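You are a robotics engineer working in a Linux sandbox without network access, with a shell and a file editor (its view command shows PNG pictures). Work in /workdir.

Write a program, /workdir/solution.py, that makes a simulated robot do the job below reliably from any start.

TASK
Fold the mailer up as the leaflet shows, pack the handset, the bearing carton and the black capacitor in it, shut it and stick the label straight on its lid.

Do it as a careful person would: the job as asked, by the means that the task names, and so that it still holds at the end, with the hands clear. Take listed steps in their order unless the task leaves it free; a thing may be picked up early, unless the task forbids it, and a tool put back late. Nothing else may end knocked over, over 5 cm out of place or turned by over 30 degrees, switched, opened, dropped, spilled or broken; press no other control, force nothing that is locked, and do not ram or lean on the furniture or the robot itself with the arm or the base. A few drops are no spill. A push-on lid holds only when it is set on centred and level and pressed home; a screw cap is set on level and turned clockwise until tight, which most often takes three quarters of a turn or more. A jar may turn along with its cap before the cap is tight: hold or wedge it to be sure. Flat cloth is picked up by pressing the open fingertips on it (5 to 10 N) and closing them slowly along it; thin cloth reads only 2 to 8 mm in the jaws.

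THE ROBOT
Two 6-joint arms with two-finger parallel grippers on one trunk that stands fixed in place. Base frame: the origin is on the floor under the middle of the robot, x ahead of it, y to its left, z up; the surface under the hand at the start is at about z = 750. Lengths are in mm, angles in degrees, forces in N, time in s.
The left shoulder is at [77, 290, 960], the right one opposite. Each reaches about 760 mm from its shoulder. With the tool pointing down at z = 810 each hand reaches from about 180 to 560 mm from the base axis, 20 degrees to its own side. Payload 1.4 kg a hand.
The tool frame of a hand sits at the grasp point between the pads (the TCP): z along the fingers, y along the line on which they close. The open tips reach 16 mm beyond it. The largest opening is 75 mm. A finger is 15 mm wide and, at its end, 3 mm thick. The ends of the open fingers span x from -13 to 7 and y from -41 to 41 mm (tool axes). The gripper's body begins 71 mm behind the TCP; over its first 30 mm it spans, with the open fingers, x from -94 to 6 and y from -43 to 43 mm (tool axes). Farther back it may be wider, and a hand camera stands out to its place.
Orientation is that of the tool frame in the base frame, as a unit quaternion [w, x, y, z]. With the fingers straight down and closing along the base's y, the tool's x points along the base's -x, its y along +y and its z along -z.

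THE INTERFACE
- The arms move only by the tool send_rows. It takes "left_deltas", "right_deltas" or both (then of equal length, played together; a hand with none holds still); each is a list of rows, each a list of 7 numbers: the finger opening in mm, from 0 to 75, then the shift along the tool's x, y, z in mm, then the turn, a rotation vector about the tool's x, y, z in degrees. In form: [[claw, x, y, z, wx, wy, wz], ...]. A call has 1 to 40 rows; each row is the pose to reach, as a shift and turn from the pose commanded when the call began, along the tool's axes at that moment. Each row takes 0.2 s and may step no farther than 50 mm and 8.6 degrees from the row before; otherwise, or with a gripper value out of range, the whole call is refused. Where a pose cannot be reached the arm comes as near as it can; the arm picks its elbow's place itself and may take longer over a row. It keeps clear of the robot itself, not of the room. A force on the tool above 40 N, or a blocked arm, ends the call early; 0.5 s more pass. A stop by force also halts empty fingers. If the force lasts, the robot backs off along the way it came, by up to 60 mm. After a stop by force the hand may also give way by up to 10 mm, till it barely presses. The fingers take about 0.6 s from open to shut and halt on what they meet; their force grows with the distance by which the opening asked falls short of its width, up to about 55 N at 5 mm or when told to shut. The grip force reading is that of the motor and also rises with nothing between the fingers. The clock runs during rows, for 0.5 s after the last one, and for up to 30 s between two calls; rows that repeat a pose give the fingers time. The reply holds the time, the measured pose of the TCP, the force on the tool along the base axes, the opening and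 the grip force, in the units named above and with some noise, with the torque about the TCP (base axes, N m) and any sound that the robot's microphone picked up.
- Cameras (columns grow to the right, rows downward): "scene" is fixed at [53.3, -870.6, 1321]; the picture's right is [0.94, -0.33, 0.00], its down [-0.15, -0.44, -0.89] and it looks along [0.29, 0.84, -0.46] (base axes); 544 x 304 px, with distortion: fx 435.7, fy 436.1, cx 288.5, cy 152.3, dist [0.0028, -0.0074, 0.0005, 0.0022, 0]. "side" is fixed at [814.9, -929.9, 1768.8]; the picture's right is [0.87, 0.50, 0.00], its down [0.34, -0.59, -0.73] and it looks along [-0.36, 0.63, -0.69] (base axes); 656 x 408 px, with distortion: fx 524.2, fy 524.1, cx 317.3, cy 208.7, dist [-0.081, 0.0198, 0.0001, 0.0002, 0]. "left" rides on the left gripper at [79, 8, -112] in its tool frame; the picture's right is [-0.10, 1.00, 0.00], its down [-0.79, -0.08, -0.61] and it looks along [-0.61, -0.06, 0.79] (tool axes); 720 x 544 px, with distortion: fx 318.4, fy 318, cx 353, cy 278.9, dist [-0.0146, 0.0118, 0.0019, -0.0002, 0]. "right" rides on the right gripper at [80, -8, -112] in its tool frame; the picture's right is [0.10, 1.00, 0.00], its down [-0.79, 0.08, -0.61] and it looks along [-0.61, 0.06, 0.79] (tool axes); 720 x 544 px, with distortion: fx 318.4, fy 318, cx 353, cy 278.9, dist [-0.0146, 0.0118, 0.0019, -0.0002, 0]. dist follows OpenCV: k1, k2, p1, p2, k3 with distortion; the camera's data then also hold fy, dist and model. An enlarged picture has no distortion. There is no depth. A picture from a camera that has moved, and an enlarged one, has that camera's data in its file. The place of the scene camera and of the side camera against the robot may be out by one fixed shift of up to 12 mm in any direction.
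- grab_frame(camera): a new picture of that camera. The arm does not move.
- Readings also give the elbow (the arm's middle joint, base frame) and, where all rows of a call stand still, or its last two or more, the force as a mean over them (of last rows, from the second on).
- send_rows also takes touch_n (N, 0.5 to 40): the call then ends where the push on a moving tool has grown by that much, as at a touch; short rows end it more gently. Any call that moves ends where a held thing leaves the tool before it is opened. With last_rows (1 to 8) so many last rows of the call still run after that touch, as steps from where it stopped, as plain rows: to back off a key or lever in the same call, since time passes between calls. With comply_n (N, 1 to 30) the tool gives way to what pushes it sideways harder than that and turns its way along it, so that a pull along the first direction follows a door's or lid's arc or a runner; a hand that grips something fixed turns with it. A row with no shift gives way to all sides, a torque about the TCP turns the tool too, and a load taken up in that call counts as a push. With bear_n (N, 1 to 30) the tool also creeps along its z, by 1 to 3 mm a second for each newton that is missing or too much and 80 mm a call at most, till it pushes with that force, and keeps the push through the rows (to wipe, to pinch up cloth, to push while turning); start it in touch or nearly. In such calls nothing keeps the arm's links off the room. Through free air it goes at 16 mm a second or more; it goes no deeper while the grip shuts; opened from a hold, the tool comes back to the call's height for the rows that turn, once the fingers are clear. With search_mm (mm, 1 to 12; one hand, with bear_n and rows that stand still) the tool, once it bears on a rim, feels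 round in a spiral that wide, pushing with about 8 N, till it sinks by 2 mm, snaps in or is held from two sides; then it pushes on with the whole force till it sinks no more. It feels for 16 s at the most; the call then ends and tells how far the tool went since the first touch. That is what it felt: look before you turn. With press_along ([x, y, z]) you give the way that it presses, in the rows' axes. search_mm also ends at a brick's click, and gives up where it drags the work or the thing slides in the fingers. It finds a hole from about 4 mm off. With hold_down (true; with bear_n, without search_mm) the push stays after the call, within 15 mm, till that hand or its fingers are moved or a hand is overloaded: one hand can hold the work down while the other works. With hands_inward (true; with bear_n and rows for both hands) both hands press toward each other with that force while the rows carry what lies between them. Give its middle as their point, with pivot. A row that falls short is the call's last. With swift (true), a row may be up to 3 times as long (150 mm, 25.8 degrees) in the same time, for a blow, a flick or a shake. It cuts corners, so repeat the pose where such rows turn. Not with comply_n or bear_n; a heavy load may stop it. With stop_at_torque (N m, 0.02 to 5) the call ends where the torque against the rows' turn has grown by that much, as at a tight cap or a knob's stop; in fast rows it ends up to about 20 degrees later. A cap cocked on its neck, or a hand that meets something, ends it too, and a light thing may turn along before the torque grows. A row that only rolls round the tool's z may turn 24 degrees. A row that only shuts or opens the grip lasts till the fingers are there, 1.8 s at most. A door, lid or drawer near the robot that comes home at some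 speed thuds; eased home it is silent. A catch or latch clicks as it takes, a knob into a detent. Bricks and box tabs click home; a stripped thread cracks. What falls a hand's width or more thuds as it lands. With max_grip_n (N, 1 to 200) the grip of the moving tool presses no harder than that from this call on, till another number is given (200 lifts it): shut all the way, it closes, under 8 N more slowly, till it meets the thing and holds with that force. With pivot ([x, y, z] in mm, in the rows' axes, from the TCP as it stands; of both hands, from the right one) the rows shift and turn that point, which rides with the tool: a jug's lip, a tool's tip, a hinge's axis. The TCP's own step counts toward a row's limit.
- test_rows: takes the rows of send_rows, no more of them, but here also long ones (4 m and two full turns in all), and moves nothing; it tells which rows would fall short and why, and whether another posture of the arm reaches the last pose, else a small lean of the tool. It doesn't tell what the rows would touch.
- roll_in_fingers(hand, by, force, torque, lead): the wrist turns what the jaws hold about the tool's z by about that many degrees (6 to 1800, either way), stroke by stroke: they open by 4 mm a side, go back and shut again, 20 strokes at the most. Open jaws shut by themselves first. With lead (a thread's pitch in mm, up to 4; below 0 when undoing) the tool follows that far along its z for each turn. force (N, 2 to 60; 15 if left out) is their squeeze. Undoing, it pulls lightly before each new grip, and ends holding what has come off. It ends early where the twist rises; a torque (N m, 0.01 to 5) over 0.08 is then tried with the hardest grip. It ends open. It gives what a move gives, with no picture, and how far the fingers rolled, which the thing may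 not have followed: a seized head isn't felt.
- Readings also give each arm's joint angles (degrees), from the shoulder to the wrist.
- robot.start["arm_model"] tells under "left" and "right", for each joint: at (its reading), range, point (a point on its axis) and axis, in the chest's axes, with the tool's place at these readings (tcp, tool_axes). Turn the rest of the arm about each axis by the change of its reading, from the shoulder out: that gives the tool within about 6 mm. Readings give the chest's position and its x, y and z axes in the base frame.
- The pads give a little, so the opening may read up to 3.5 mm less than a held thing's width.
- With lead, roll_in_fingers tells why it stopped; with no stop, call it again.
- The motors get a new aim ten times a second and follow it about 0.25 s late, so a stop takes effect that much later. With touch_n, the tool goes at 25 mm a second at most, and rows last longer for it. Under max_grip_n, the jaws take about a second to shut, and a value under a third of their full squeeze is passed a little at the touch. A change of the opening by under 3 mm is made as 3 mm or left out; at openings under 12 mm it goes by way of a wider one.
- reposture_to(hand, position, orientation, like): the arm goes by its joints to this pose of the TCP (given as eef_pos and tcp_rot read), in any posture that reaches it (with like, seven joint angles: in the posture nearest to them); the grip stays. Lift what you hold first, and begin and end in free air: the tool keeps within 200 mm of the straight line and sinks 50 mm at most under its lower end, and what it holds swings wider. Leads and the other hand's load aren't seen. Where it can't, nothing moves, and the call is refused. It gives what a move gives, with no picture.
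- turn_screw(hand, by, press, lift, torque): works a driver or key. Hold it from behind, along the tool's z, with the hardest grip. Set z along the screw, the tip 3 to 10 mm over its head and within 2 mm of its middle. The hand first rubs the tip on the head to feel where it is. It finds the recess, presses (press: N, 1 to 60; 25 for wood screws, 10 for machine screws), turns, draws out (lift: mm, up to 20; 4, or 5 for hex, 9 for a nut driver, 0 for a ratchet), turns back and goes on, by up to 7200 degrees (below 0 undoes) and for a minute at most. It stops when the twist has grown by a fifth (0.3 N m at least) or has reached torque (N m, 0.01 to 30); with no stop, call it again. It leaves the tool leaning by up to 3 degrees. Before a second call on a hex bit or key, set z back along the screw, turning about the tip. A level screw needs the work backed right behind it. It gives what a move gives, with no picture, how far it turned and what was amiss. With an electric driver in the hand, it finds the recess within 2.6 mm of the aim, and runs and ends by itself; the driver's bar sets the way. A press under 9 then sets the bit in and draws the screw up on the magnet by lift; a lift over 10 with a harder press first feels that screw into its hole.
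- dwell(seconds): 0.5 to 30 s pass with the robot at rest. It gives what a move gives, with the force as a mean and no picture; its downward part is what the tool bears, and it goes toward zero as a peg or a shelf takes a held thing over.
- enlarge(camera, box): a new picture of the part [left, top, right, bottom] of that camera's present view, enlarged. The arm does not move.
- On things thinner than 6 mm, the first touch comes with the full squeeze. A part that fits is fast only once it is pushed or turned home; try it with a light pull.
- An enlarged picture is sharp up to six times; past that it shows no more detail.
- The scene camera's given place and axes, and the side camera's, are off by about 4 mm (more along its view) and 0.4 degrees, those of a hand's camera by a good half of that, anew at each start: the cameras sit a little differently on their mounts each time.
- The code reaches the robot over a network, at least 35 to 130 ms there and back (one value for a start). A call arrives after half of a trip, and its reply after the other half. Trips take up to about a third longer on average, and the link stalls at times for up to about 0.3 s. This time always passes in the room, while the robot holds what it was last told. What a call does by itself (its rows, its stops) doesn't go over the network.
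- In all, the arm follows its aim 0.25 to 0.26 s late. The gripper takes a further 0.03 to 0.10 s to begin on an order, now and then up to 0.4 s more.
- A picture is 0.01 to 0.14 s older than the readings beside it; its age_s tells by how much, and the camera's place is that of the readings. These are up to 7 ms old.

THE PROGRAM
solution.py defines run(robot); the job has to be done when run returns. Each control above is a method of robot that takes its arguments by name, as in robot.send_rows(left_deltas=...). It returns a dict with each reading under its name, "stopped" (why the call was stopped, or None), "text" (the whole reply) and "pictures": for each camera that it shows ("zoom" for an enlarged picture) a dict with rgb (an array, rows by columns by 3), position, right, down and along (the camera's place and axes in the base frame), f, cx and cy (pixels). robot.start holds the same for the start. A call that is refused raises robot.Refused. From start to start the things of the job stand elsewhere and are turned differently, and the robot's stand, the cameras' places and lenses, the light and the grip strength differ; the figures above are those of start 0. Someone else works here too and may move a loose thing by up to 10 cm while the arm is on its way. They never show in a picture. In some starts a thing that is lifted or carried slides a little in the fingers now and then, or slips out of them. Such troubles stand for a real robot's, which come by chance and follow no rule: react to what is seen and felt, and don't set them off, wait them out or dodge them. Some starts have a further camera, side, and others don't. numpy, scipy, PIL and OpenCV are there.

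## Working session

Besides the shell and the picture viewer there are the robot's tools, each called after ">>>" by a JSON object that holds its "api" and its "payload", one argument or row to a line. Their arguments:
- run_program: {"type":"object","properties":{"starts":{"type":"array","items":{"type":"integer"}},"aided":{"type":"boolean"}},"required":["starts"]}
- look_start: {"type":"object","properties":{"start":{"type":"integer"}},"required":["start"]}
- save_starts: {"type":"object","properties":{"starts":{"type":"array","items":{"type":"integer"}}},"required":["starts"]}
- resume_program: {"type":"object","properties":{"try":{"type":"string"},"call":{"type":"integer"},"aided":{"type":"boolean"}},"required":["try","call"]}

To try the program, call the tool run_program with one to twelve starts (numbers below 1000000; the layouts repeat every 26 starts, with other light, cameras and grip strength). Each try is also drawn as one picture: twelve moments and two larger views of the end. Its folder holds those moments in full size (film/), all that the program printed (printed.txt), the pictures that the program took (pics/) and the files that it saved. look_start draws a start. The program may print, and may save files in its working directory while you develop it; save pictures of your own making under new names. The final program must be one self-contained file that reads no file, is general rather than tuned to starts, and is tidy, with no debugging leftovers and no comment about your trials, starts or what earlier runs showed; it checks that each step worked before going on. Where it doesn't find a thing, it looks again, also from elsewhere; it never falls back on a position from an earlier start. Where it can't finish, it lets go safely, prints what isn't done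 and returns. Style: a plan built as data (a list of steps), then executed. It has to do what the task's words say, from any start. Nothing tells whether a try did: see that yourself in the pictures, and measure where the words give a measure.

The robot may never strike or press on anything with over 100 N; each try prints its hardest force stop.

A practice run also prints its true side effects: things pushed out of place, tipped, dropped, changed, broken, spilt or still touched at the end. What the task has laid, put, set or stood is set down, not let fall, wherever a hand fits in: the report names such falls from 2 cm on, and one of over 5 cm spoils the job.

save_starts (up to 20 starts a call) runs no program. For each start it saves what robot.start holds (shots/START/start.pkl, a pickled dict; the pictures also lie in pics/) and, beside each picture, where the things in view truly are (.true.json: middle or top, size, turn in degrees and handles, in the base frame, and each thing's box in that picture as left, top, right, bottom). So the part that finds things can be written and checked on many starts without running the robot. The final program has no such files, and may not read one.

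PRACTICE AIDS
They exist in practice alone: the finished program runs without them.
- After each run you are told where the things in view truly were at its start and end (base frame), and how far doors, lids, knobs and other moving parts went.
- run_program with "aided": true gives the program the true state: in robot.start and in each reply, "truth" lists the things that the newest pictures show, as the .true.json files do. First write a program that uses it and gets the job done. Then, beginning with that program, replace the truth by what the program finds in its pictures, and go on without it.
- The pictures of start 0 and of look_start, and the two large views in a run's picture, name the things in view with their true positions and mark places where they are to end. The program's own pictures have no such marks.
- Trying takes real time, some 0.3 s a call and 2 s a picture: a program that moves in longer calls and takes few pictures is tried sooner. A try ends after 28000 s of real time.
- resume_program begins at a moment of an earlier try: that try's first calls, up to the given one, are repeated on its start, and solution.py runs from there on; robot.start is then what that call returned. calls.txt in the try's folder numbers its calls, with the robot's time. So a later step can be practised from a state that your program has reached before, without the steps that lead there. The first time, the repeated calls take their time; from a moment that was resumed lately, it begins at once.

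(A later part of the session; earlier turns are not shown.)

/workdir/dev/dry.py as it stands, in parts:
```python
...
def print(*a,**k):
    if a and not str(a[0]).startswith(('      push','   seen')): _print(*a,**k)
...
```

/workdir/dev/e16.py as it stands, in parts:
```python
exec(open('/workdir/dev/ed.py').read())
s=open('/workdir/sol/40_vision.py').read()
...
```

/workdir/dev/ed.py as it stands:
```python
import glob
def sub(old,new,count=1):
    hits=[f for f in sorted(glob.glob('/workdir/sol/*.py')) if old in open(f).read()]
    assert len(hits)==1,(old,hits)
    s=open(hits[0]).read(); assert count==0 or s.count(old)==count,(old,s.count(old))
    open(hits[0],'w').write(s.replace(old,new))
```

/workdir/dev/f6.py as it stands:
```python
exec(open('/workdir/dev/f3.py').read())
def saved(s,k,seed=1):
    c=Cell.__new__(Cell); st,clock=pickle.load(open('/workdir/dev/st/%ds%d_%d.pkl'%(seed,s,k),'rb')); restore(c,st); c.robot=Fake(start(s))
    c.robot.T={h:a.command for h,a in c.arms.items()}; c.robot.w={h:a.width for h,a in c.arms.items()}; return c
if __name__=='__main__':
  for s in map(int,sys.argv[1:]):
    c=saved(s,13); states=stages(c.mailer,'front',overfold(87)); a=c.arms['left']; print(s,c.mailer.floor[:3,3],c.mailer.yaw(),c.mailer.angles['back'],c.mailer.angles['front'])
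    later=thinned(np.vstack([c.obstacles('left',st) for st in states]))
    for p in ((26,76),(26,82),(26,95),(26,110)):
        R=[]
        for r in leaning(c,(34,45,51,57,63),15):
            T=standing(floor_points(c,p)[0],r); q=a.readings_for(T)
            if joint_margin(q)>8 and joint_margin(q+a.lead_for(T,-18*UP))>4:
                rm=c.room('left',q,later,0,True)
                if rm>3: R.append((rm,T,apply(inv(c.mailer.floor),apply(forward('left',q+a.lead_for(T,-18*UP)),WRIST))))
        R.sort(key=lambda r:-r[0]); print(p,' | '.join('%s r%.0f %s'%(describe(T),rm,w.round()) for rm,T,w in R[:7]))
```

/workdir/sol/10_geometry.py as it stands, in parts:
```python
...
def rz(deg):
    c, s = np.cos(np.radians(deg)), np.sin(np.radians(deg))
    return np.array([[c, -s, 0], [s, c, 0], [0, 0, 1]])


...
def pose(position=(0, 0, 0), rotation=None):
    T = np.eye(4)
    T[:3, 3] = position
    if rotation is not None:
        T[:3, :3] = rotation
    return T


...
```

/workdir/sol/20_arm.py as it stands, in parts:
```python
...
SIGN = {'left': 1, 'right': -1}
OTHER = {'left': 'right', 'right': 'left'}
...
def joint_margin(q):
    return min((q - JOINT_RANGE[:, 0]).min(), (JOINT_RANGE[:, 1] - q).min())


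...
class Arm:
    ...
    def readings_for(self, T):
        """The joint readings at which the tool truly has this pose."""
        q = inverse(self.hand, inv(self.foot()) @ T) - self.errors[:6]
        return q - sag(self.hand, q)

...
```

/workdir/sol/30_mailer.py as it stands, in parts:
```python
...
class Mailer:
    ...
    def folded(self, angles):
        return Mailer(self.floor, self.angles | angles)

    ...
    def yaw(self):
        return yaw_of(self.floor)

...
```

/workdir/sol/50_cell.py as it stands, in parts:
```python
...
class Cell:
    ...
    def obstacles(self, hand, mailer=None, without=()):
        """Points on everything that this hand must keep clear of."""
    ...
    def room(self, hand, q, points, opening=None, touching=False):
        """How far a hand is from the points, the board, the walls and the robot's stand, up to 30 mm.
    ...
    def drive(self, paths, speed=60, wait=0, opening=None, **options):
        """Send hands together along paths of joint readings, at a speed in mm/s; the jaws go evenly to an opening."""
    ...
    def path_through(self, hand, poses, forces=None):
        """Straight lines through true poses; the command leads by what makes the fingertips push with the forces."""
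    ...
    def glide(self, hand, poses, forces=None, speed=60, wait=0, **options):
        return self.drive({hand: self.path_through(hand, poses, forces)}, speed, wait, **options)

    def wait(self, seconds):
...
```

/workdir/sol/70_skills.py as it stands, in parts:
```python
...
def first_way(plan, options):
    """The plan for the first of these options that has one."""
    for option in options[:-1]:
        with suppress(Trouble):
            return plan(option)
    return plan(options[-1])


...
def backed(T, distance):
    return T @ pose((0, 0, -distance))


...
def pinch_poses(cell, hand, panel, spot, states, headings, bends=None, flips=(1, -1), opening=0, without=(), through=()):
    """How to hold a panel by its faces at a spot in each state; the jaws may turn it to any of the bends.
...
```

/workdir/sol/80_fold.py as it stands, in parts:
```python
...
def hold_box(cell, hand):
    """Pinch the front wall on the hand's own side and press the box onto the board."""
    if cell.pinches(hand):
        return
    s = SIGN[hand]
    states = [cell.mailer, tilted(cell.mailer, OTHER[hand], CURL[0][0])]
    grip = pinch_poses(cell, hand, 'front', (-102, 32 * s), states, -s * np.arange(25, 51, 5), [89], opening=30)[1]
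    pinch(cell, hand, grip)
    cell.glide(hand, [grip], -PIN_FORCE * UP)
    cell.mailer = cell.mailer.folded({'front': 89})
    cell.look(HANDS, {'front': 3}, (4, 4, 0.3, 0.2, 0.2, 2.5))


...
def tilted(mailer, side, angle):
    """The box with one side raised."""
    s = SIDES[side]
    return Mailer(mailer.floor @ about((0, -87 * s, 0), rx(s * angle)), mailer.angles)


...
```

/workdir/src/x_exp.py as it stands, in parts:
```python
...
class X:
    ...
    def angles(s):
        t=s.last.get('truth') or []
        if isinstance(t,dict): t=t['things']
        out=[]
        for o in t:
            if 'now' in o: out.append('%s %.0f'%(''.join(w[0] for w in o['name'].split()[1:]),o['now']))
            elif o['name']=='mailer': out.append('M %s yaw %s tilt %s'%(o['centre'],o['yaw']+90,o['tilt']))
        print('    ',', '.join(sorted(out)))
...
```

```bash
cd /workdir && cat > dev/f11.py <<'E'
exec(open('/workdir/dev/f6.py').read().split("if __name__")[0])
for s in map(int,sys.argv[1:]):
  for k,hand in ((14,'right'),):
    c=saved(s,k); sg=SIGN[hand]; a=c.arms[hand]
    print(s,c.mailer.floor[:3,3].round(),round(c.mailer.yaw()),{n:round(v) for n,v in c.mailer.angles.items() if abs(v)>3})
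    for y in (32,42,52):
      out=[]
      for h in range(25,56,5):
        grip=pose((-102,y*sg,0),rz(-sg*h)@[[0,0,1],[1,0,0],[0,1,0]])
        best=None
        for flip in (1,-1):
          grip=pose((-102,y*sg,0),rz(-sg*h)@[[0,0,1],[flip,0,0],[0,flip,0]])
          R=[]
          for kk,st in enumerate([c.mailer,c.mailer,c.mailer,tilted(c.mailer,OTHER[hand],11)]):
            T=backed(st.folded({'front':89}).poses['front']@grip,45*(kk<1)); q=a.readings_for(T)
            R.append((joint_margin(q),c.room(hand,q,c.obstacles(hand,st,('front',)*(kk>=2)),30 if kk<2 else 5,True)))
          if min(r[0] for r in R)>0: out.append('%d/%d: '%(h,flip)+' '.join('%.0f,%.0f'%r for r in R))
      print('  y',y,' | '.join(out))
E
SEED=1 OMP_NUM_THREADS=1 python3 dev/f11.py 2 4 15 12; sed -n 1,120p sol/30_mailer.py
```

```text
2 [435.  49. 763.] -5 {'front': 82, 'back': 87, 'lid': 6, 'left wing': 7}
  y 32 25/-1: 58,17 64,10 64,26 59,26 | 30/-1: 64,17 66,9 66,24 54,24 | 35/-1: 59,17 61,9 61,25 50,25 | 40/-1: 54,17 56,8 56,25 46,25 | 45/-1: 49,17 52,8 52,21 42,21 | 50/-1: 44,16 48,8 48,15 39,15 | 55/-1: 40,16 44,8 44,9 36,3
  y 42 25/-1: 58,17 65,10 65,26 57,25 | 30/-1: 63,17 64,9 64,24 52,24 | 35/-1: 57,17 59,9 59,21 48,21 | 40/-1: 52,17 55,8 55,18 44,18 | 45/-1: 48,17 50,8 50,14 41,14 | 50/-1: 43,16 46,8 46,11 37,11 | 55/-1: 39,16 43,8 43,7 34,2
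  y 52 25/-1: 59,17 66,10 66,17 55,17 | 30/-1: 61,17 62,9 62,15 51,15 | 35/-1: 56,17 57,9 57,13 47,13 | 40/-1: 51,17 53,8 53,10 43,10 | 45/-1: 46,17 49,8 49,7 39,7 | 50/-1: 42,17 45,8 45,4 36,4 | 55/-1: 38,17 41,8 41,1 33,-0
4 [443.  11. 763.] 1 {'front': 84, 'back': 86, 'lid': 5, 'left wing': 7}
  y 32 25/-1: 54,18 61,11 61,20 56,18 | 30/1: 4,17 1,10 1,-3 2,-3 | 30/-1: 58,18 62,11 62,19 51,18 | 35/1: 5,15 1,10 1,-3 2,-3 | 35/-1: 56,18 57,10 57,19 47,18 | 40/1: 6,13 1,6 1,-3 1,-3 | 40/-1: 51,18 53,10 53,19 42,19 | 45/-1: 46,19 48,10 48,21 37,21 | 50/-1: 41,18 43,10 43,15 32,15 | 55/-1: 36,16 39,9 39,9 28,3
  y 42 25/1: 4,18 1,10 1,-3 4,-3 | 25/-1: 54,18 61,11 61,19 56,17 | 30/1: 6,17 2,10 2,-3 4,-3 | 30/-1: 58,18 61,11 61,18 51,17 | 35/1: 7,16 3,10 3,-3 4,-3 | 35/-1: 56,18 57,10 57,18 46,17 | 40/1: 8,13 3,10 3,-3 3,-3 | 40/-1: 51,19 52,10 52,17 41,17 | 45/1: 9,10 2,6 2,-3 2,-3 | 45/-1: 46,19 47,10 47,14 36,14 | 50/-1: 40,17 43,10 43,11 31,11 | 55/-1: 35,17 38,10 38,7 27,2
  y 52 25/1: 6,18 3,10 3,-3 6,-3 | 25/-1: 54,18 62,11 62,17 55,16 | 30/1: 8,18 4,10 4,-3 6,-3 | 30/-1: 58,19 60,11 60,15 50,15 | 35/1: 9,17 4,10 4,-3 6,-3 | 35/-1: 55,18 56,10 56,12 45,12 | 40/1: 10,14 5,10 5,-3 6,-3 | 40/-1: 50,18 52,10 52,10 40,10 | 45/1: 11,12 4,10 4,-3 4,-3 | 45/-1: 45,18 47,10 47,7 35,7 | 50/1: 12,11 4,5 4,-3 2,-17 | 50/-1: 40,18 42,10 42,4 31,4 | 55/-1: 34,17 37,10 37,1 26,-0
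15 [443. -22. 763.] 5 {'front': 84, 'back': 86, 'lid': 4, 'left wing': 6}
  y 32 25/1: 15,18 12,10 12,-2 15,-2 | 25/-1: 50,18 56,11 56,16 53,14 | 30/1: 17,17 13,10 13,-3 16,-3 | 30/-1: 52,18 55,11 55,16 52,14 | 35/1: 18,15 13,10 13,-3 16,-3 | 35/-1: 50,18 55,10 55,15 46,14 | 40/1: 20,13 14,6 14,-3 17,-3 | 40/-1: 49,18 53,10 53,16 41,15 | 45/1: 22,10 15,-1 15,-3 16,-3 | 45/-1: 46,19 48,10 48,19 36,19 | 50/1: 23,10 15,-7 15,-7 16,-7 | 50/-1: 41,18 43,10 43,15 31,15 | 55/1: 25,10 14,-13 14,-13 14,-21 | 55/-1: 36,16 38,9 38,9 26,3
  y 42 25/1: 17,18 13,10 13,-3 17,-3 | 25/-1: 50,18 55,11 55,16 52,13 | 30/1: 19,17 14,10 14,-3 18,-3 | 30/-1: 50,18 54,11 54,15 51,13 | 35/1: 20,16 15,10 15,-3 19,-3 | 35/-1: 49,18 53,10 53,15 46,14 | 40/1: 22,13 16,10 16,-3 19,-3 | 40/-1: 47,19 52,10 52,17 41,17 | 45/1: 24,10 17,6 17,-3 19,-3 | 45/-1: 46,19 47,10 47,14 36,14 | 50/1: 26,10 17,0 17,-3 19,-15 | 50/-1: 41,17 42,10 42,11 31,11 | 55/1: 28,10 17,-5 17,-5 18,-23 | 55/-1: 35,17 37,10 37,7 25,2
  y 52 25/1: 18,18 15,10 15,-3 19,-3 | 25/-1: 50,18 54,11 54,15 50,13 | 30/1: 20,18 16,10 16,-3 20,-3 | 30/-1: 49,19 52,11 52,14 49,13 | 35/1: 22,17 17,10 17,-3 21,-3 | 35/-1: 47,18 52,10 52,12 46,12 | 40/1: 24,14 18,10 18,-3 22,-3 | 40/-1: 45,18 51,10 51,10 40,10 | 45/1: 26,12 19,10 19,-3 22,-3 | 45/-1: 43,18 47,10 47,7 35,7 | 50/1: 28,11 19,5 19,-3 22,-17 | 50/-1: 40,18 42,10 42,4 30,4 | 55/1: 31,11 20,1 20,-3 22,-25 | 55/-1: 35,16 37,10 37,1 25,-0
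12 [447. -62. 763.] 5 {'front': 87, 'back': 86, 'lid': 3, 'left wing': 8}
  y 32 25/1: 22,19 18,13 18,0 23,0 | 25/-1: 46,20 51,14 51,16 46,14 | 30/1: 24,18 20,13 20,0 25,0 | 30/-1: 46,20 49,13 49,15 45,13 | 35/1: 26,16 21,13 21,0 26,0 | 35/-1: 43,20 48,13 48,15 42,13 | 40/1: 29,13 23,6 23,0 28,0 | 40/-1: 41,20 47,13 47,16 37,15 | 45/1: 31,13 24,-1 24,-1 29,-1 | 45/-1: 39,19 43,13 43,20 31,21 | 50/1: 34,13 25,-7 25,-7 25,-7 | 50/-1: 36,19 38,13 38,15 26,15 | 55/1: 32,13 26,-13 26,-13 20,-21 | 55/-1: 32,18 33,9 33,9 21,3
  y 42 25/1: 23,19 20,13 20,0 25,0 | 25/-1: 46,19 49,14 49,15 45,13 | 30/1: 26,18 22,13 22,0 27,0 | 30/-1: 44,20 48,13 48,14 43,12 | 35/1: 28,17 23,13 23,0 29,0 | 35/-1: 42,20 46,13 46,15 41,14 | 40/1: 31,13 25,12 25,0 30,0 | 40/-1: 39,19 45,13 45,17 36,17 | 45/1: 34,13 26,6 26,0 30,0 | 45/-1: 37,19 43,13 43,14 31,14 | 50/1: 37,13 28,0 28,0 26,-15 | 50/-1: 34,19 38,13 38,11 26,11 | 55/1: 32,13 29,-5 29,-5 21,-23 | 55/-1: 31,18 32,13 32,7 21,2
  y 52 25/1: 25,20 22,13 22,0 27,0 | 25/-1: 45,20 48,14 48,14 43,12 | 30/1: 28,19 24,13 24,0 29,0 | 30/-1: 42,20 46,13 46,14 41,13 | 35/1: 30,17 25,13 25,0 31,0 | 35/-1: 40,20 45,13 45,12 39,12 | 40/1: 33,15 27,13 27,0 33,0 | 40/-1: 37,20 43,13 43,10 36,10 | 45/1: 36,13 29,10 29,0 31,0 | 45/-1: 34,19 41,13 41,7 31,7 | 50/1: 37,13 30,5 30,0 26,-17 | 50/-1: 31,20 37,13 37,4 26,4 | 55/1: 32,13 31,1 31,0 21,-25 | 55/-1: 28,18 32,13 32,1 20,-0
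# ---------------------------------------------------------------------------- the mailer's build

BOARD_Z = 762.0
CARD = 1.6
SIDES = {'left': 1, 'right': -1}


def mirrored(points):
    return [(x, -y) for x, y in points[::-1]]


def build_panels():
    """The flat blank, x toward the lid: name -> (parent, point on the crease, fold axis, outline)."""
    notch = [(-118 + 10.5 * np.sin(a), -10.5 * np.cos(a)) for a in np.linspace(0, np.pi, 7)]
    corner = [(263 + 22 * np.sin(a), 51 + 22 * np.cos(a)) for a in np.linspace(0, np.pi / 2, 5)]
    ear = [(58, 83.3), (58.2, 131), (62.1, 135), (101, 135), (114.8, 110.6), (116.4, 83.3)]
    wing = [(121, 77.5), (121.7, 86.4), (125.6, 96), (131.3, 104.1), (139, 111.8), (152.5, 121.8),
            (166.7, 130.8), (204.8, 130.8), (223.3, 77.5)]
    panels = {
        'floor': (None, (0, 0), (0, 0), [(-56, -86), (-56, 86), (56, 86), (56, -86)]),
        'front': ('floor', (-56, 0), (0, 1), [(-56, 83.3), (-56, -83.3), (-118, -83.3)] + notch + [(-118, 83.3)]),
        'back': ('floor', (56, 0), (0, -1), [(56, -83.3), (56, 83.3), (118, 83.3), (118, -83.3)]),
        'lid': ('back', (118, 0), (0, -1), [(118, -77.5), (118, 77.5), (228.3, 77.5), (228.3, -77.5)]),
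        'tuck': ('lid', (228.3, 0), (0, -1), [(228.3, -73), (228.3, 73)] + corner + mirrored(corner)),
    }
    for side, s in SIDES.items():
        for name, parent, crease, outline in (
                ('front ear', 'front', 83.3, [(-x, y) for x, y in ear[::-1]]),
                ('back ear', 'back', 83.3, ear),
                ('outer', 'floor', 86, [(-57, 86), (-57, 147.6), (57, 147.6), (57, 86)]),
                ('top', side + ' outer', 147.8, [(-53.7, 147.8), (-53.7, 152.6), (53.7, 152.6), (53.7, 147.8)]),
                ('inner', side + ' top', 152.6, [(-53.7, 152.6), (-51, 212.6), (51, 212.6), (53.7, 152.6)]),
                ('wing', 'lid', 77.5, wing)):
            panels[f'{side} {name}'] = (parent, (0, s * crease), (s, 0), outline if s > 0 else mirrored(outline))
    return {name: (parent, np.array([*point, 0.0]), np.array([*axis, 0.0]), np.array(outline, float))
            for name, (parent, point, axis, outline) in panels.items()}


PANELS = build_panels()
OUTLINES = {name: np.c_[panel[3], np.zeros(len(panel[3]))] for name, panel in PANELS.items()}
CREASES = [name for name in PANELS if name != 'floor']


def lineage(name):
    """The creases between the floor and a panel."""
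    return [] if name == 'floor' else lineage(PANELS[name][0]) + [name]


@lru_cache(maxsize=None)
def panel_edges(name):
    """Points along a panel's outline and the outward direction at each."""
    outline = PANELS[name][3]
    points, outward = [], []
    for a, b in zip(outline, np.roll(outline, -1, 0)):
        count = int(np.linalg.norm(b - a) / 5)
        if count:
            normal = unit((a[1] - b[1], b[0] - a[0]))
            if inside(outline, ((a + b) / 2 + 0.3 * normal)[None])[0]:
                normal = -normal
            points += [(*(a + (b - a) * (k + 0.5) / count), 0) for k in range(count)]
            outward += [(*normal, 0)] * count
    return np.array(points), np.array(outward)


@lru_cache(maxsize=None)
def panel_cloud(name):
    outline = PANELS[name][3]
    low, high = outline.min(0), outline.max(0)
    grid = corners(np.arange(low[0] + 6, high[0], 11), np.arange(low[1] + 6, high[1], 11), (0,)).reshape(-1, 3)
    return np.vstack([OUTLINES[name], panel_edges(name)[0], grid[inside(outline, grid)]])


class Mailer:
    """Where the mailer's floor is and how far each crease is folded."""

    def __init__(self, floor, angles=None):
        self.floor = floor
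        self.angles = {name: 0.0 for name in CREASES} | (angles or {})
        self.poses = {'floor': floor}
        for name in CREASES:
            parent, point, axis, _ = PANELS[name]
            self.poses[name] = self.poses[parent] @ about(point, turn(axis * self.angles[name]))

    def folded(self, angles):
        return Mailer(self.floor, self.angles | angles)

    def moved(self, motion):
        return Mailer(motion @ self.floor, self.angles)

    def level(self):
        return Mailer(lying(*self.floor[:2, 3], self.yaw()), self.angles)

    def point(self, panel, x, y, z=0.0):
        """A point given in the coordinates of the flat blank; z is on the inner face."""
        return apply(self.poses[panel], (x, y, z))

    def hinge(self, name):
        _, point, axis, _ = PANELS[name]
        return apply(self.poses[name], point), self.poses[name][:3, :3] @ axis

    def yaw(self):
        return yaw_of(self.floor)

    def cloud(self, without=()):
        clouds = [apply(T, panel_cloud(name)) for name, T in self.poses.items() if name not in without]
        return np.vstack([NOTHING] + clouds)

    def hits(self, eye, points):
        """How far along each sight line, as a share of the way to its point, each panel is met."""
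        shares = np.full((len(PANELS), len(points)), np.inf)
        for k, (name, T) in enumerate(self.poses.items()):
            start, ends = apply(inv(T), eye), apply(inv(T), points)
            share = start[2] / (start[2] - ends[:, 2] + 1e-9)
            met = inside(PANELS[name][3], start + share[:, None] * (ends - start)) & (share > 0)
            shares[k, met] = share[met]
        return shares


def lying(x, y, yaw):
    return pose((x, y, BOARD_Z + CARD / 2), rz(yaw))
```

```bash
cd /workdir && cp -r sol sol_bak_ctx13 && cat > dev/e17.py <<'E'
exec(open('/workdir/dev/ed.py').read())
sub('''    grip = pinch_poses(cell, hand, 'front', (-102, 32 * s), states, -s * np.arange(25, 51, 5), [89], opening=30)[1]
''','''    grip = first_way(lambda lean: pinch_poses(cell, hand, 'front', (-102, 32 * s), states, [-s * lean], [89], opening=30), (46, 38, 30))[1]
''')
E
python3 dev/e17.py; (SEED=1 OMP_NUM_THREADS=1 python3 dev/f10.py 14 28 $(seq 0 2 25) > dev/A.txt 2>&1 &  SEED=1 OMP_NUM_THREADS=1 python3 dev/f10.py 14 28 $(seq 1 2 25) > dev/B.txt 2>&1; wait); cat dev/A.txt dev/B.txt | awk '/^[0-9]/{n=0} {if(n<3)print; n++}' | cut -c1-170
```

```text
0 ok t387 cpu 18 refusals 0 [428.  -19.9 762.8] 1
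    g8 sweep:247 L5:[-95.  46. -66.] R5:[ -7. -57. -67.] | h-95 l39 s10 | h0 l50 s-2
    g10 seat_tabs:480 L3:[  96.  -17. -100.] R5:[-95.  46. -66.] | h2 l29 s-3 | h85 l45 s6
2 ok t430 cpu 18 refusals 0 [429.  131.9 762.8] 0
    g4 sweep:254 L5:[-95.  46. -66.] R5:[ -7. -57. -67.] | h-95 l41 s8 | h1 l49 s-22
    g6 sweep:247 L5:[-95.  46. -66.] R5:[ -7. -57. -67.] | h-95 l41 s8 | h1 l49 s-18
4 ok t401 cpu 18 refusals 0 [432.8  74.9 762.8] -2
    g19 sweep:247 L5:[-95.  46. -66.] R5:[ -7. -57. -67.] | h-96 l40 s10 | h2 l46 s-5
    g19 sweep:254 L5:[-95.  46. -66.] R5:[ -7. -57. -67.] | h-96 l40 s10 | h3 l46 s-5
6 ok t393 cpu 17 refusals 0 [419.3 131.  762.8] 3
    g0 sweep:247 L5:[-95.  46. -66.] R5:[ -7. -57. -67.] | h-95 l40 s11 | h6 l48 s-11
    g2 sweep:254 L5:[-95.  46. -66.] R5:[ -7. -57. -67.] | h-95 l40 s11 | h6 l48 s-11
8 ok t448 cpu 19 refusals 0 [422.3  28.  762.8] -1
    g7 sweep:247 L5:[-95.  46. -66.] R5:[ -7. -57. -67.] | h-95 l38 s12 | h2 l48 s-10
    g14 sweep:254 L5:[-95.  46. -66.] R5:[ -7. -57. -67.] | h-95 l38 s12 | h2 l49 s-10
10 ok t454 cpu 18 refusals 0 [422.1 -19.6 762.8] 0
    g6 seat_tabs:478 L3:[  96.  -17. -100.] R5:[-95.  46. -66.] | h8 l31 s-3 | h87 l47 s0
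    g7 seat_tabs:480 L3:[  96.  -17. -100.] R5:[-95.  46. -66.] | h7 l32 s-2 | h87 l47 s0
12 ok t454 cpu 18 refusals 0 [427.4 -54.5 762.8] 1
    g8 seat_tabs:478 L3:[  96.  -17. -100.] R5:[-95.  46. -66.] | h7 l29 s-9 | h91 l46 s-1
    g9 seat_tabs:480 L3:[  96.  -17. -100.] R5:[-95.  46. -66.] | h6 l30 s-8 | h91 l46 s-1
14 ok t411 cpu 17 refusals 0 [426.1  78.9 762.8] -3
    g-1 sweep:247 L5:[-95.  46. -66.] R5:[ -7. -57. -67.] | h-95 l39 s11 | h3 l48 s-10
    g2 sweep:254 L5:[-95.  46. -66.] R5:[ -7. -57. -67.] | h-95 l39 s11 | h3 l48 s-11
16 ok t423 cpu 19 refusals 0 [428.3  25.7 762.8] 0
    g8 sweep:247 L5:[-95.  46. -66.] R5:[ -7. -57. -67.] | h-95 l38 s12 | h6 l49 s-10
    g15 sweep:254 L5:[-95.  46. -66.] R5:[ -7. -57. -67.] | h-95 l38 s12 | h6 l49 s-10
18 ok t419 cpu 19 refusals 0 [426.7  81.  762.8] 1
    g-3 seat_tabs:478 L5:[-95.  46. -66.] R3:[  96.  -17. -100.] | h-88 l44 s-8 | h-4 l30 s10
    g-1 seat_tabs:480 L5:[-95.  46. -66.] R3:[  96.  -17. -100.] | h-88 l44 s-8 | h-3 l31 s8
20 ok t419 cpu 19 refusals 0 [421.8 -44.  762.8] -4
    g2 sweep:247 L5:[-95.  46. -66.] R5:[ -7. -57. -67.] | h-97 l36 s2 | h-3 l48 s0
    g2 sweep:254 L5:[-95.  46. -66.] R5:[ -7. -57. -67.] | h-97 l36 s2 | h-3 l48 s0
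22 ok t413 cpu 18 refusals 0 [437.1  74.9 762.8] 2
    g17 sweep:247 L5:[ -7. -57. -67.] R5:[-95.  46. -66.] | h-1 l46 s0 | h97 l38 s-11
    g21 seat_tabs:480 L5:[-95.  46. -66.] R3:[  96.  -17. -100.] | h-90 l45 s-1 | h-5 l24 s8
24 ok t412 cpu 18 refusals 0 [438.2  81.1 762.8] 1
    g13 seat_tabs:478 L5:[-95.  46. -66.] R3:[  96.  -17. -100.] | h-89 l46 s0 | h-5 l32 s7
    g13 seat_tabs:480 L5:[-95.  46. -66.] R3:[  96.  -17. -100.] | h-89 l46 s0 | h-4 l33 s6
1 ok t421 cpu 18 refusals 0 [424.6  23.6 762.8] 6
    g15 sweep:247 L5:[ -7. -57. -67.] R5:[-95.  46. -66.] | h4 l46 s0 | h101 l39 s-11
    g16 seat_tabs:478 L3:[  96.  -17. -100.] R5:[-95.  46. -66.] | h11 l29 s-9 | h96 l46 s-1
3 ok t398 cpu 18 refusals 0 [421.2  33.4 762.8] -1
    g13 sweep:247 L5:[-95.  46. -66.] R5:[ -7. -57. -67.] | h-97 l40 s11 | h2 l46 s-5
    g17 sweep:254 L5:[-95.  46. -66.] R5:[ -7. -57. -67.] | h-97 l40 s11 | h2 l46 s-5
5 ok t410 cpu 18 refusals 0 [420.  -21.  762.8] 1
    g14 sweep:247 L5:[ -7. -57. -67.] R5:[-95.  46. -66.] | h-1 l47 s6 | h100 l39 s-14
    g20 sweep:254 L5:[ -7. -57. -67.] R5:[-95.  46. -66.] | h-1 l47 s6 | h100 l39 s-14
7 ok t432 cpu 19 refusals 0 [423.3 -25.1 762.8] 1
    g9 sweep:247 L5:[-95.  46. -66.] R5:[ -7. -57. -67.] | h-96 l38 s12 | h3 l49 s-9
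    g13 seat_tabs:478 L3:[  96.  -17. -100.] R5:[-95.  46. -66.] | h4 l30 s-3 | h87 l47 s0
9 ok t411 cpu 19 refusals 0 [427.9  80.6 762.8] 3
    g-4 seat_tabs:478 L5:[-95.  46. -66.] R3:[  96.  -17. -100.] | h-87 l44 s-8 | h-3 l30 s10
    g-1 seat_tabs:480 L5:[-95.  46. -66.] R3:[  96.  -17. -100.] | h-87 l44 s-8 | h-2 l31 s8
11 ok t429 cpu 18 refusals 0 [432.5 125.4 762.8] -1
    g6 seat_tabs:480 L5:[-95.  46. -66.] R3:[  96.  -17. -100.] | h-89 l46 s0 | h-7 l31 s9
    g6 seat_tabs:478 L5:[-95.  46. -66.] R3:[  96.  -17. -100.] | h-89 l46 s0 | h-8 l30 s10
13 ok t433 cpu 18 refusals 0 [421.   34.1 762.8] 0
    g12 sweep:247 L5:[-95.  46. -66.] R5:[ -7. -57. -67.] | h-96 l39 s12 | h3 l48 s-2
    g16 sweep:254 L5:[-95.  46. -66.] R5:[ -7. -57. -67.] | h-96 l39 s12 | h3 l48 s-2
15 ok t396 cpu 18 refusals 0 [429.5  32.1 762.8] -2
    g-3 seat_tabs:478 L5:[-95.  46. -66.] R3:[  96.  -17. -100.] | h-87 l44 s-8 | h-6 l30 s10
    g-0 seat_tabs:478 L3:[  96.  -17. -100.] R5:[-95.  46. -66.] | h7 l31 s-13 | h87 l45 s6
17 ok t460 cpu 17 refusals 0 [419.5  81.8 762.8] 0
    g8 seat_tabs:480 L5:[-95.  46. -66.] R3:[  96.  -17. -100.] | h-90 l46 s1 | h-8 l30 s10
    g8 seat_tabs:478 L5:[-95.  46. -66.] R3:[  96.  -17. -100.] | h-90 l46 s1 | h-8 l30 s11
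19 ok t432 cpu 19 refusals 0 [426.2 -22.6 762.8] 0
    g23 sweep:247 L5:[  96.    0. -119.] R7:[-62. -26. -31.] | h-2 l46 s36 | h99 l39 s-14
    g27 sweep:254 L5:[ -7. -57. -67.] R5:[-95.  46. -66.] | h-1 l46 s17 | h99 l39 s-14
21 ok t417 cpu 18 refusals 0 [418.8  80.3 762.8] -3
    g-6 seat_tabs:478 L3:[  96.  -17. -100.] R5:[-95.  46. -66.] | h9 l31 s-13 | h87 l45 s6
    g-3 seat_tabs:480 L3:[  96.  -17. -100.] R5:[-95.  46. -66.] | h7 l32 s-11 | h87 l45 s6
23 ok t436 cpu 18 refusals 0 [421.6  80.7 762.8] -1
    g23 seat_tabs:480 L3:[  96.  -17. -100.] R5:[-95.  46. -66.] | h15 l26 s-9 | h99 l45 s-5
    g23 seat_tabs:478 L3:[  96.  -17. -100.] R5:[-95.  46. -66.] | h16 l26 s-10 | h99 l45 s-5
25 ok t426 cpu 19 refusals 0 [417.3  83.9 762.8] -4
    g12 sweep:247 L5:[ -7. -57. -67.] R5:[-95.  46. -66.] | h2 l47 s6 | h100 l38 s-14
    g17 seat_tabs:480 L5:[-95.  46. -66.] R3:[  96.  -17. -100.] | h-90 l45 s3 | h-8 l27 s9
```

```bash
cd /workdir && grep -h -o "tilt [0-9.]* lack [-0-9.]*" runs/07[4-7]_*/detail.txt | tr '\n' ';' | cut -c1-2500; echo; sed -n 1,80p dev/f3.py | cut -c1-200 | head -30; grep -n "_X" dev/dry.py | head
```

```text
tilt 11.0 lack 29.0;tilt 16.0 lack 8.9;tilt 17.8 lack 5.6;tilt 11.0 lack -0.7;tilt 11.0 lack 47.9;tilt 16.0 lack 18.9;tilt 19.8 lack -4.9;

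exec(open('/workdir/dev/dry.py').read().split("if __name__")[0])
def real(r,k):
    c=load_cell(r,k); s=int(r.split('start')[1])%26; c.robot=Fake(start(s)); c.robot.T={h:a.command for h,a in c.arms.items()}; c.robot.w={h:a.width for h,a in c.arms.items()}; return c
4:_X=np.array([(x,sg*y,z,r) for (l,kind),(x,y,z,r) in zip(_layout,_P) for sg in ((1,-1) if kind else (0,))]); _L=np.array([l if l<6 or sg>0 else 7 for l,kind in _layout for sg in ((1,-1) if kind else (0,))])
9:        C.append(np.einsum('sij,sj->si',A[_L,:3],np.c_[_X[:,:3],np.ones(len(_X))]))
10:    return (np.linalg.norm(C[0][:,None]-C[1],axis=2)-_X[:,3][:,None]-_X[:,3]).min()
```

```bash
cd /workdir && cat > dev/e18.py <<'E'
exec(open('/workdir/dev/ed.py').read())
sub('''    grip = first_way(lambda lean: pinch_poses(cell, hand, 'front', (-102, 32 * s), states, [-s * lean], [89], opening=30), (46, 38, 30))[1]
''','''    plan = lambda lean: pinch_poses(cell, hand, 'front', (-102, 41 * s), states, [-s * lean], [89], opening=30)
    grip = first_way(plan, (45, 38, 30))[1]
''')
sub('''        return self.drive({hand: self.path_through(hand, poses, forces)}, speed, wait, **options)
''','''        """Go in straight lines; where the robot will not lead the hand as far as the forces ask, push less."""
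        for share in (1, 0.8, 0.6) if np.any(forces) else ():
            with suppress(OutOfReach):
                return self.drive({hand: self.path_through(hand, poses, share * np.array(forces))}, speed, wait, **options)
        return self.drive({hand: self.path_through(hand, poses, None if forces is None else 0.4 * np.array(forces))}, speed, wait, **options)
''')
E
python3 dev/e18.py; cat sol/86_label.py; cat sol/82_pack.py
```

```text
# ---------------------------------------------------------------------------- the label

LABEL_ON_LID = (173.5, -19)
LABEL_BEND = np.array([-LABEL / 6, 0, 0])      # the label bends up here, about where it leaves its feeder
LABEL_TAIL = LABEL / 2 - LABEL_BEND[0]
LABEL_PRESS = 7
PEEL = ((15, 8), (20, 16), (20, 24), (15, 34), (5, 48), (0, 85))      # curl and lift


def label_place(cell):
    """Where the label is to lie, turned as on its feeder."""
    return pose(cell.mailer.point('lid', *LABEL_ON_LID, -CARD / 2), rz(cell.mailer.yaw()))


def corner_grip(pitch, flip, heading, x=-33, y=-35):
    """The tool on the label's near right corner, which is bent up by a pitch, in the label's frame."""
    return about(LABEL_BEND, ry(pitch)) @ at((x, y, 0), rz(heading) @ [[0, 0, 1], [flip, 0, 0], [0, flip, 0]])


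def peeling(label, curl, lift):
    """The frame of the pinched corner, curled up toward the label's middle and lifted."""
    return label @ pose((lift / 4, lift / 8, lift)) @ about((0, -LABEL / 6, 0), rx(-curl))


def laying(place, slope):
    """The label's frame while its far edge is on its place and the rest still slopes."""
    return place @ pose((LABEL_TAIL * (1 - np.cos(np.radians(slope))), 0, LABEL_TAIL * np.sin(np.radians(slope))))


def label_outline(place, slope, pitch, sag):
    """The corners of a label that is being laid; its left side sags."""
    points = []
    for y, less in ((-LABEL / 2, 0), (LABEL / 2, sag)):
        bend = laying(place, slope - less)
        points += [apply(place, (LABEL / 2, y, 0)), apply(bend, LABEL_BEND + (0, y, 0)),
                   apply(bend @ about(LABEL_BEND, ry(pitch)), (-LABEL / 2, y, 0))]
    return np.array(points)


def plan_labelling(cell):
    """The grip that serves both to peel the label and to lay it."""
    grips = list(product((34, 40, 48, 56), (1, -1), range(0, 76, 15)))
    place = label_place(cell)
    frames = [pose(shift) @ cell.label for shift in ((-30, 0, -12), (0, 0, -10), ZERO)]
    frames += [peeling(cell.label, *stage) for stage in ((30, 8), *PEEL[1::2])] + [raised(laying(place, 55), 14), place]
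    scenes = [cell.obstacles('right', without=('other hand', 'label'))] * len(frames)
    poses = cell.choose('right', grips, lambda grip, k: frames[k] @ corner_grip(*grip), scenes, [30] * 3 + [0] * (len(frames) - 4) + [10],
                        penalties=np.array([abs(pitch - 40) / 4 + abs(heading - 30) / 10 for pitch, _, heading in grips]))
    return min(grips, key=lambda grip: gap(place @ corner_grip(*grip), poses[-1])[1])


def peel_label(cell):
    """Pinch the label's overhanging corner and peel it off the feeder; where it holds, the corner is curled more."""
    find_label(cell)
    chosen = plan_labelling(cell)
    place, grip = label_place(cell), corner_grip(*chosen)
    over = [pose((0, 30, height)) @ place @ grip for height in (0, 60, 120)]
    cell.travel('left', cell.vantage('left', place[:3, 3] + 25 * UP, 290, cell.mailer.yaw() - 100, 32, beside=swept_by(cell, 'right', over)))
    cell.travel('right', pose((-30, 0, -12)) @ cell.label @ grip, 30)
    cell.settle('right', 2, 1)
    cell.glide('right', [raised(cell.label @ grip, -10), cell.label @ grip], speed=40)
    cell.grip('right', 0, PINCH_FORCE, 1.0)
    for curl, lift in PEEL:
        for more in (0, 15, -25, 15):
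            insist(cell, 'right', peeling(cell.label, curl + more, lift) @ grip, ZERO, 30 + lift / 3)
            tipinfo(cell, 'right')
            if cell.miss('right')[2] < 11:
                break
        else:
            raise Trouble('the label does not come off')
    cell.label_grip = chosen
    cell.look(['left'], {'lid': 2}, (8, 8, 0.3, 0.2, 0.2, 3))


def label_offset(cell, hand, slope, pitch):
    """How far from its place the label's far edge lies on the lid, as a shift and turn in the label's frame."""
    place, views = label_place(cell), [cell.view(hand)]
    offset = lambda p: pose((p[0], p[1], 0), rz(p[2]))
    match = lambda p: match_solid(views, 'white', label_outline(place @ offset(p), slope, pitch, p[3] * (slope > 0)))
    guess = max(product(range(-15, 16, 5), range(-15, 16, 5), range(-18, 19, 6), (0,)), key=match)
    found, value = climb(lambda p: match(p) - 0.0004 * p[3] ** 2, guess, (3, 3, 3, 3), 5)
    print('   label', found, value)
    if value < 0.4:
        raise Trouble('the label is not on the lid')
    return offset(found)


def lay_label(cell):
    """Set the label's far edge on the lid, slide it to its place by sight and let the rest down."""
    if cell.label_grip is None:
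        return
    grip, pitch = corner_grip(*cell.label_grip), cell.label_grip[0]
    place = label_place(cell) @ pose((-4, 0, 0))
    insist(cell, 'right', raised(laying(place, 55), 20) @ grip, ZERO, 90)
    cell.settle('right')
    for slope in (55, 40, 28):
        insist(cell, 'right', laying(place, slope) @ grip, None, 40)
    for _ in range(4):
        insist(cell, 'right', laying(place, 18) @ grip, None, 30)
        cell.settle('right')
        offset = label_offset(cell, 'left', 18, pitch)
        place = place @ inv(offset)
        report(cell)
        if np.less(gap(offset, np.eye(4)), (1.5, 1)).all():
            break
    insist(cell, 'right', laying(place, 0) @ grip, None, 25, wait=0.4)


def press_spots(cell, spots, last_force=0):
    """Press the label on at these spots with the left fingertips; with a last force they stay on the last one."""
    points = apply(label_place(cell), np.c_[spots, np.zeros(len(spots))])
    rotations = leaning(cell, (0, 15, 30, 42))
    poses = cell.choose('left', rotations, lambda R, k: standing(points[k], R), [cell.obstacles('left')] * len(points),
                        penalties=np.array([10 * (1 + R[2, 2]) for R in rotations]), forces=-LABEL_PRESS * UP)
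    cell.travel('left', raised(poses[0], 30), 0)
    for T in poses:
        cell.glide('left', [raised(T, 16), raised(T, 3)], ZERO, 70)
        cell.glide('left', [T, T], [ZERO, -(last_force if last_force and T is poses[-1] else LABEL_PRESS) * UP], 40, wait=0.2)
        tipinfo(cell, 'left')
        if T is not poses[-1] or not last_force:
            lift_off(cell, 'left', 16)


def stick_label(cell):
    """Press the label's far part on and hold it down while the fingers come off its glue."""
    if cell.label_grip is not None:
        press_spots(cell, [(33, 0), (33, 33), (33, -33), (0, 33), (0, 0), (2, -24)], 12)
        cell.grip('right', 10)
        insist(cell, 'right', backed(cell.arms['right'].target(), 48), ZERO, 25)
        cell.label_grip = None
        snap(cell, 'released', ('side',))
        lift_off(cell, 'left', 16)


def smooth_label(cell):
    """Press the label's near part on, and see that it lies on the lid."""
    watch(cell, 'right')
    press_spots(cell, [(-33, 0), (-33, -33), (-33, 33)])
    watch(cell, 'left')
    cell.look(HANDS, {'lid': 4})
    label_offset(cell, 'left', 0, 0)
    cell.labelled = True
# ---------------------------------------------------------------------------- packing

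# Where an item is set down in the box, and the y to which it is then slid: by the walls the open hand has no room.
PLACES = {'bearing carton': (-5, -14, -46), 'black capacitor': (-4, 17, 49), 'handset': (1, 5, 5)}
ITEM_GRIP = 11
OVER_WALL, OVER_ITEMS = 85, 32
UNDER_LID = (30, 36)      # the leans with which the hand clears the upright lid


def footprint(name, T):
    length, width, _ = ITEMS[name][0]
    return apply(T, block_cloud((-length / 2, length / 2), (-width / 2, width / 2), (0, 0), 8))


def plan_transfer(cell, name, start, place, lift, leans=range(-30, 41, 6)):
    """The left hand's poses above and at an item's start, and above and at its place."""
    (length, width, _), _ = ITEMS[name]
    turns = [pose(rotation=rz(angle)) for angle in range(0, 360, 90 if length == width else 180)]
    grips = list(product(leans, (0, -length / 8, length / 8)))
    options = [(start @ turn_ @ grip, place @ pose(rotation=rz(flip)) @ grip)
               for lean, shift in grips for grip in [standing((shift, 0, 4), aim(0, lean, 0))]
               for turn_, flip in product(turns, (0, 180))]
    penalties = np.repeat([abs(lean) / 20 + abs(shift) / 4 for lean, shift in grips], len(options) // len(grips))
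    return cell.choose('left', options, lambda option, k: raised(option[k // 2], lift * (1 - k % 2)),
                       [cell.obstacles('left', without=(name,))] * 4, [width + 30, width + 30, width, width + 4], penalties=penalties)


def find_again(cell, name):
    """Look for an item from where the hand is, and else from above its surroundings; gives how far it has moved."""
    last = cell.items[name][:2, 3]
    if not spot_item(cell, name, [cell.view('left')], last, 15):
        spots = last + [(0, 0), (60, 80), (0, -100), (-60, 100), (100, 0)]
        if not any(spot_item(cell, name, views) for views in views_from_above(cell, 'left', spots)):
            raise Trouble(f'the {name} is not to be seen')
    return np.linalg.norm(cell.items[name][:2, 3] - last)


def set_down(cell, T):
    cell.glide('left', [raised(T, 24)])
    cell.settle('left')
    cell.glide('left', [raised(T, -3)], speed=30, wait=0.2)
    if cell.miss('left')[2] < -12:
        raise Trouble('the item does not get down to its place')


def transfer(cell, name, place, lift):
    """Pick an item up and set it down in a place."""
    arm, size = cell.arms['left'], ITEMS[name][0]
    poses = plan_transfer(cell, name, cell.items[name], place, lift)
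    for _ in range(4):
        cell.travel('left', raised(poses[1], OVER_WALL), size[1] + 26)
        moved = find_again(cell, name)
        poses = plan_transfer(cell, name, cell.items[name], place, lift)
        if moved < 12 and gap(arm.target(), poses[0])[1] < 20:
            break
    cell.travel('left', raised(poses[1], 30))
    cell.glide('left', [raised(poses[1], 3)])
    cell.settle('left')
    cell.glide('left', [poses[1]])
    if abs(cell.grip('left', 0, ITEM_GRIP, 1.6) - size[1] + 1) > 4:
        raise Trouble(f'the {name} is not in the fingers')
    snap(cell, 'gripped', ('left',)); tipinfo(cell, 'left')
    arm.carries(solid_of(size, cell.items[name]))
    try:
        cell.glide('left', [raised(poses[1], OVER_ITEMS)], ZERO, 100)
        (cell.approach if lift == OVER_WALL else cell.travel)('left', poses[2], speed=140, without=(name,))
        cell.settle('left', 2, 1)
        set_down(cell, poses[3])
        cell.items[name] = place
    except Trouble:
        if arm.width > size[1] - 6:
            cell.travel('left', raised(poses[1], OVER_ITEMS), speed=140, without=(name,))
            set_down(cell, poses[1])
        raise
    finally:
        arm.load = ()
    snap(cell, 'set down', ('left',)); tipinfo(cell, 'left')
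    cell.grip('left', size[1] + 6)
    cell.glide('left', [raised(poses[3], OVER_WALL)], ZERO, 90)


def set_aside(cell, name, beside=NOTHING):
    """Take an item to a free place on the board, where it lies well for packing."""
    things = cKDTree(np.vstack([cell.obstacles('left', without=(name, 'other hand')), beside])[:, :2])
    places = [pose((x, y, BOARD_Z), rz(yaw)) for x, y, yaw in product(range(260, 561, 15), range(100, 501, 15), range(0, 180, 30))]

    def cost(T):
        points = footprint(name, T)[:, :2]
        room = min(things.query(points)[0].min(), 15 + min(points[:, 0].min() - cell.edge, cell.end - points[:, 1].max()), 38)
        return abs(T[:2, 3] - (410, 300)).sum() / 20 + abs(yaw_of(T) - 90) / 10 - room if room > 20 else np.inf

    for place in sorted((T for T in places if cost(T) < np.inf), key=cost)[:60]:
        if possible(plan_transfer, cell, name, place, place, OVER_WALL, UNDER_LID[1:]) \
                and possible(plan_transfer, cell, name, cell.items[name], place, OVER_ITEMS):
            transfer(cell, name, place, OVER_ITEMS)
            cell.grip('left', ITEMS[name][0][1] + 26)
            return find_again(cell, name)
    raise Trouble(f'there is no free place for the {name}')


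def work_area(cell):
    """Where the blank is to be tipped and folded, and where the open lid would hinder the hand from picking."""
    floor = cell.mailer.floor
    if not ready_to_tip(cell, floor):
        floor = lying(cell.edge + 97, floor[1, 3], -11)
    x, y, _ = packing_place(cell)
    floors = (floor, drawn_in(cell) @ pose((12, 6, 0)) @ floor, lying(*work_place(cell)))
    return np.vstack([Mailer(T).cloud() for T in floors] + [block_cloud((x - 30, x + 160), (y, y + 195), (BOARD_Z, BOARD_Z), 12)])


def in_the_way(cell):
    area = cKDTree(work_area(cell)[:, :2])
    return [name for name, T in cell.items.items() if area.query(footprint(name, T)[:, :2])[0].min() < 15]


def clear_space(cell):
    for name in in_the_way(cell):
        set_aside(cell, name, work_area(cell))


def in_box_frame(cell, name):
    return apply(inv(cell.mailer.floor), footprint(name, cell.items[name]))[:, :2]


def packed(cell, name):
    """Whether an item was last seen on the box's floor, clear of where the lid's flaps go in."""
    return (abs(in_box_frame(cell, name)).max(0) < (60, 79)).all()


def still_to_slide(cell, name):
    _, first, last = PLACES[name]
    return np.sign(last - first) * (last - in_box_frame(cell, name)[:, 1].mean()) > 5


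def look_into_box(cell, name):
    middle = cell.mailer.point('floor', 0, 0, CARD / 2)
    cell.travel('left', cell.vantage('left', middle, 260, heading=cell.mailer.yaw(), lean=10), 75)
    views = [cell.view('left')]
    T, match = refind_block(views, ITEMS[name][0], cell.items[name])
    if match > 0.45:
        cell.items[name] = T
    elif not spot_item(cell, name, views, middle, 60, middle[2]):
        find_again(cell, name)
        raise Trouble(f'the {name} is not in the box')
    print('   seen', apply(inv(cell.mailer.floor), cell.items[name][:3, 3]))


def put_in(cell, name):
    """Set an item down in the box; one that lies awkwardly is first turned on the board."""
    if not packed(cell, name):
        place = cell.mailer.floor @ pose((*PLACES[name][:2], CARD / 2))
        if not possible(plan_transfer, cell, name, cell.items[name], place, OVER_WALL):
            set_aside(cell, name)
        transfer(cell, name, place, OVER_WALL)
        look_into_box(cell, name)


def slide_over(cell, name):
    """Push an item toward its side wall with the shut fingertips."""
    goal = PLACES[name][2]
    s = np.sign(goal)
    for _ in range(3):
        points = in_box_frame(cell, name)
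        (x, y), side = points.mean(0), s * (s * points[:, 1]).min()
        if not still_to_slide(cell, name):
            return
        tips = [cell.mailer.point('floor', x + 3, at_y, 5) for at_y in (side - 13 * s, side + goal - y - 4 * s)]
        rotations = [aim(cell.mailer.yaw(), lean, 0) for lean in range(18, 43, 6)]
        above, beside, pushed = cell.choose('left', rotations, lambda R, k: raised(standing(tips[k // 2], R), OVER_WALL * (k == 0)),
                                            [cell.obstacles('left', without=(name,))] * 3)
        cell.travel('left', above, 0)
        cell.glide('left', [raised(beside, 22)])
        cell.settle('left', 2, 1)
        cell.glide('left', [beside, pushed], speed=40)
        cell.settle('left', 2, 1)
        cell.glide('left', [beside, above], ZERO, 90)
        cell.items[name] = pose((goal - y) * cell.mailer.floor[:3, 1]) @ cell.items[name]
        look_into_box(cell, name)
```

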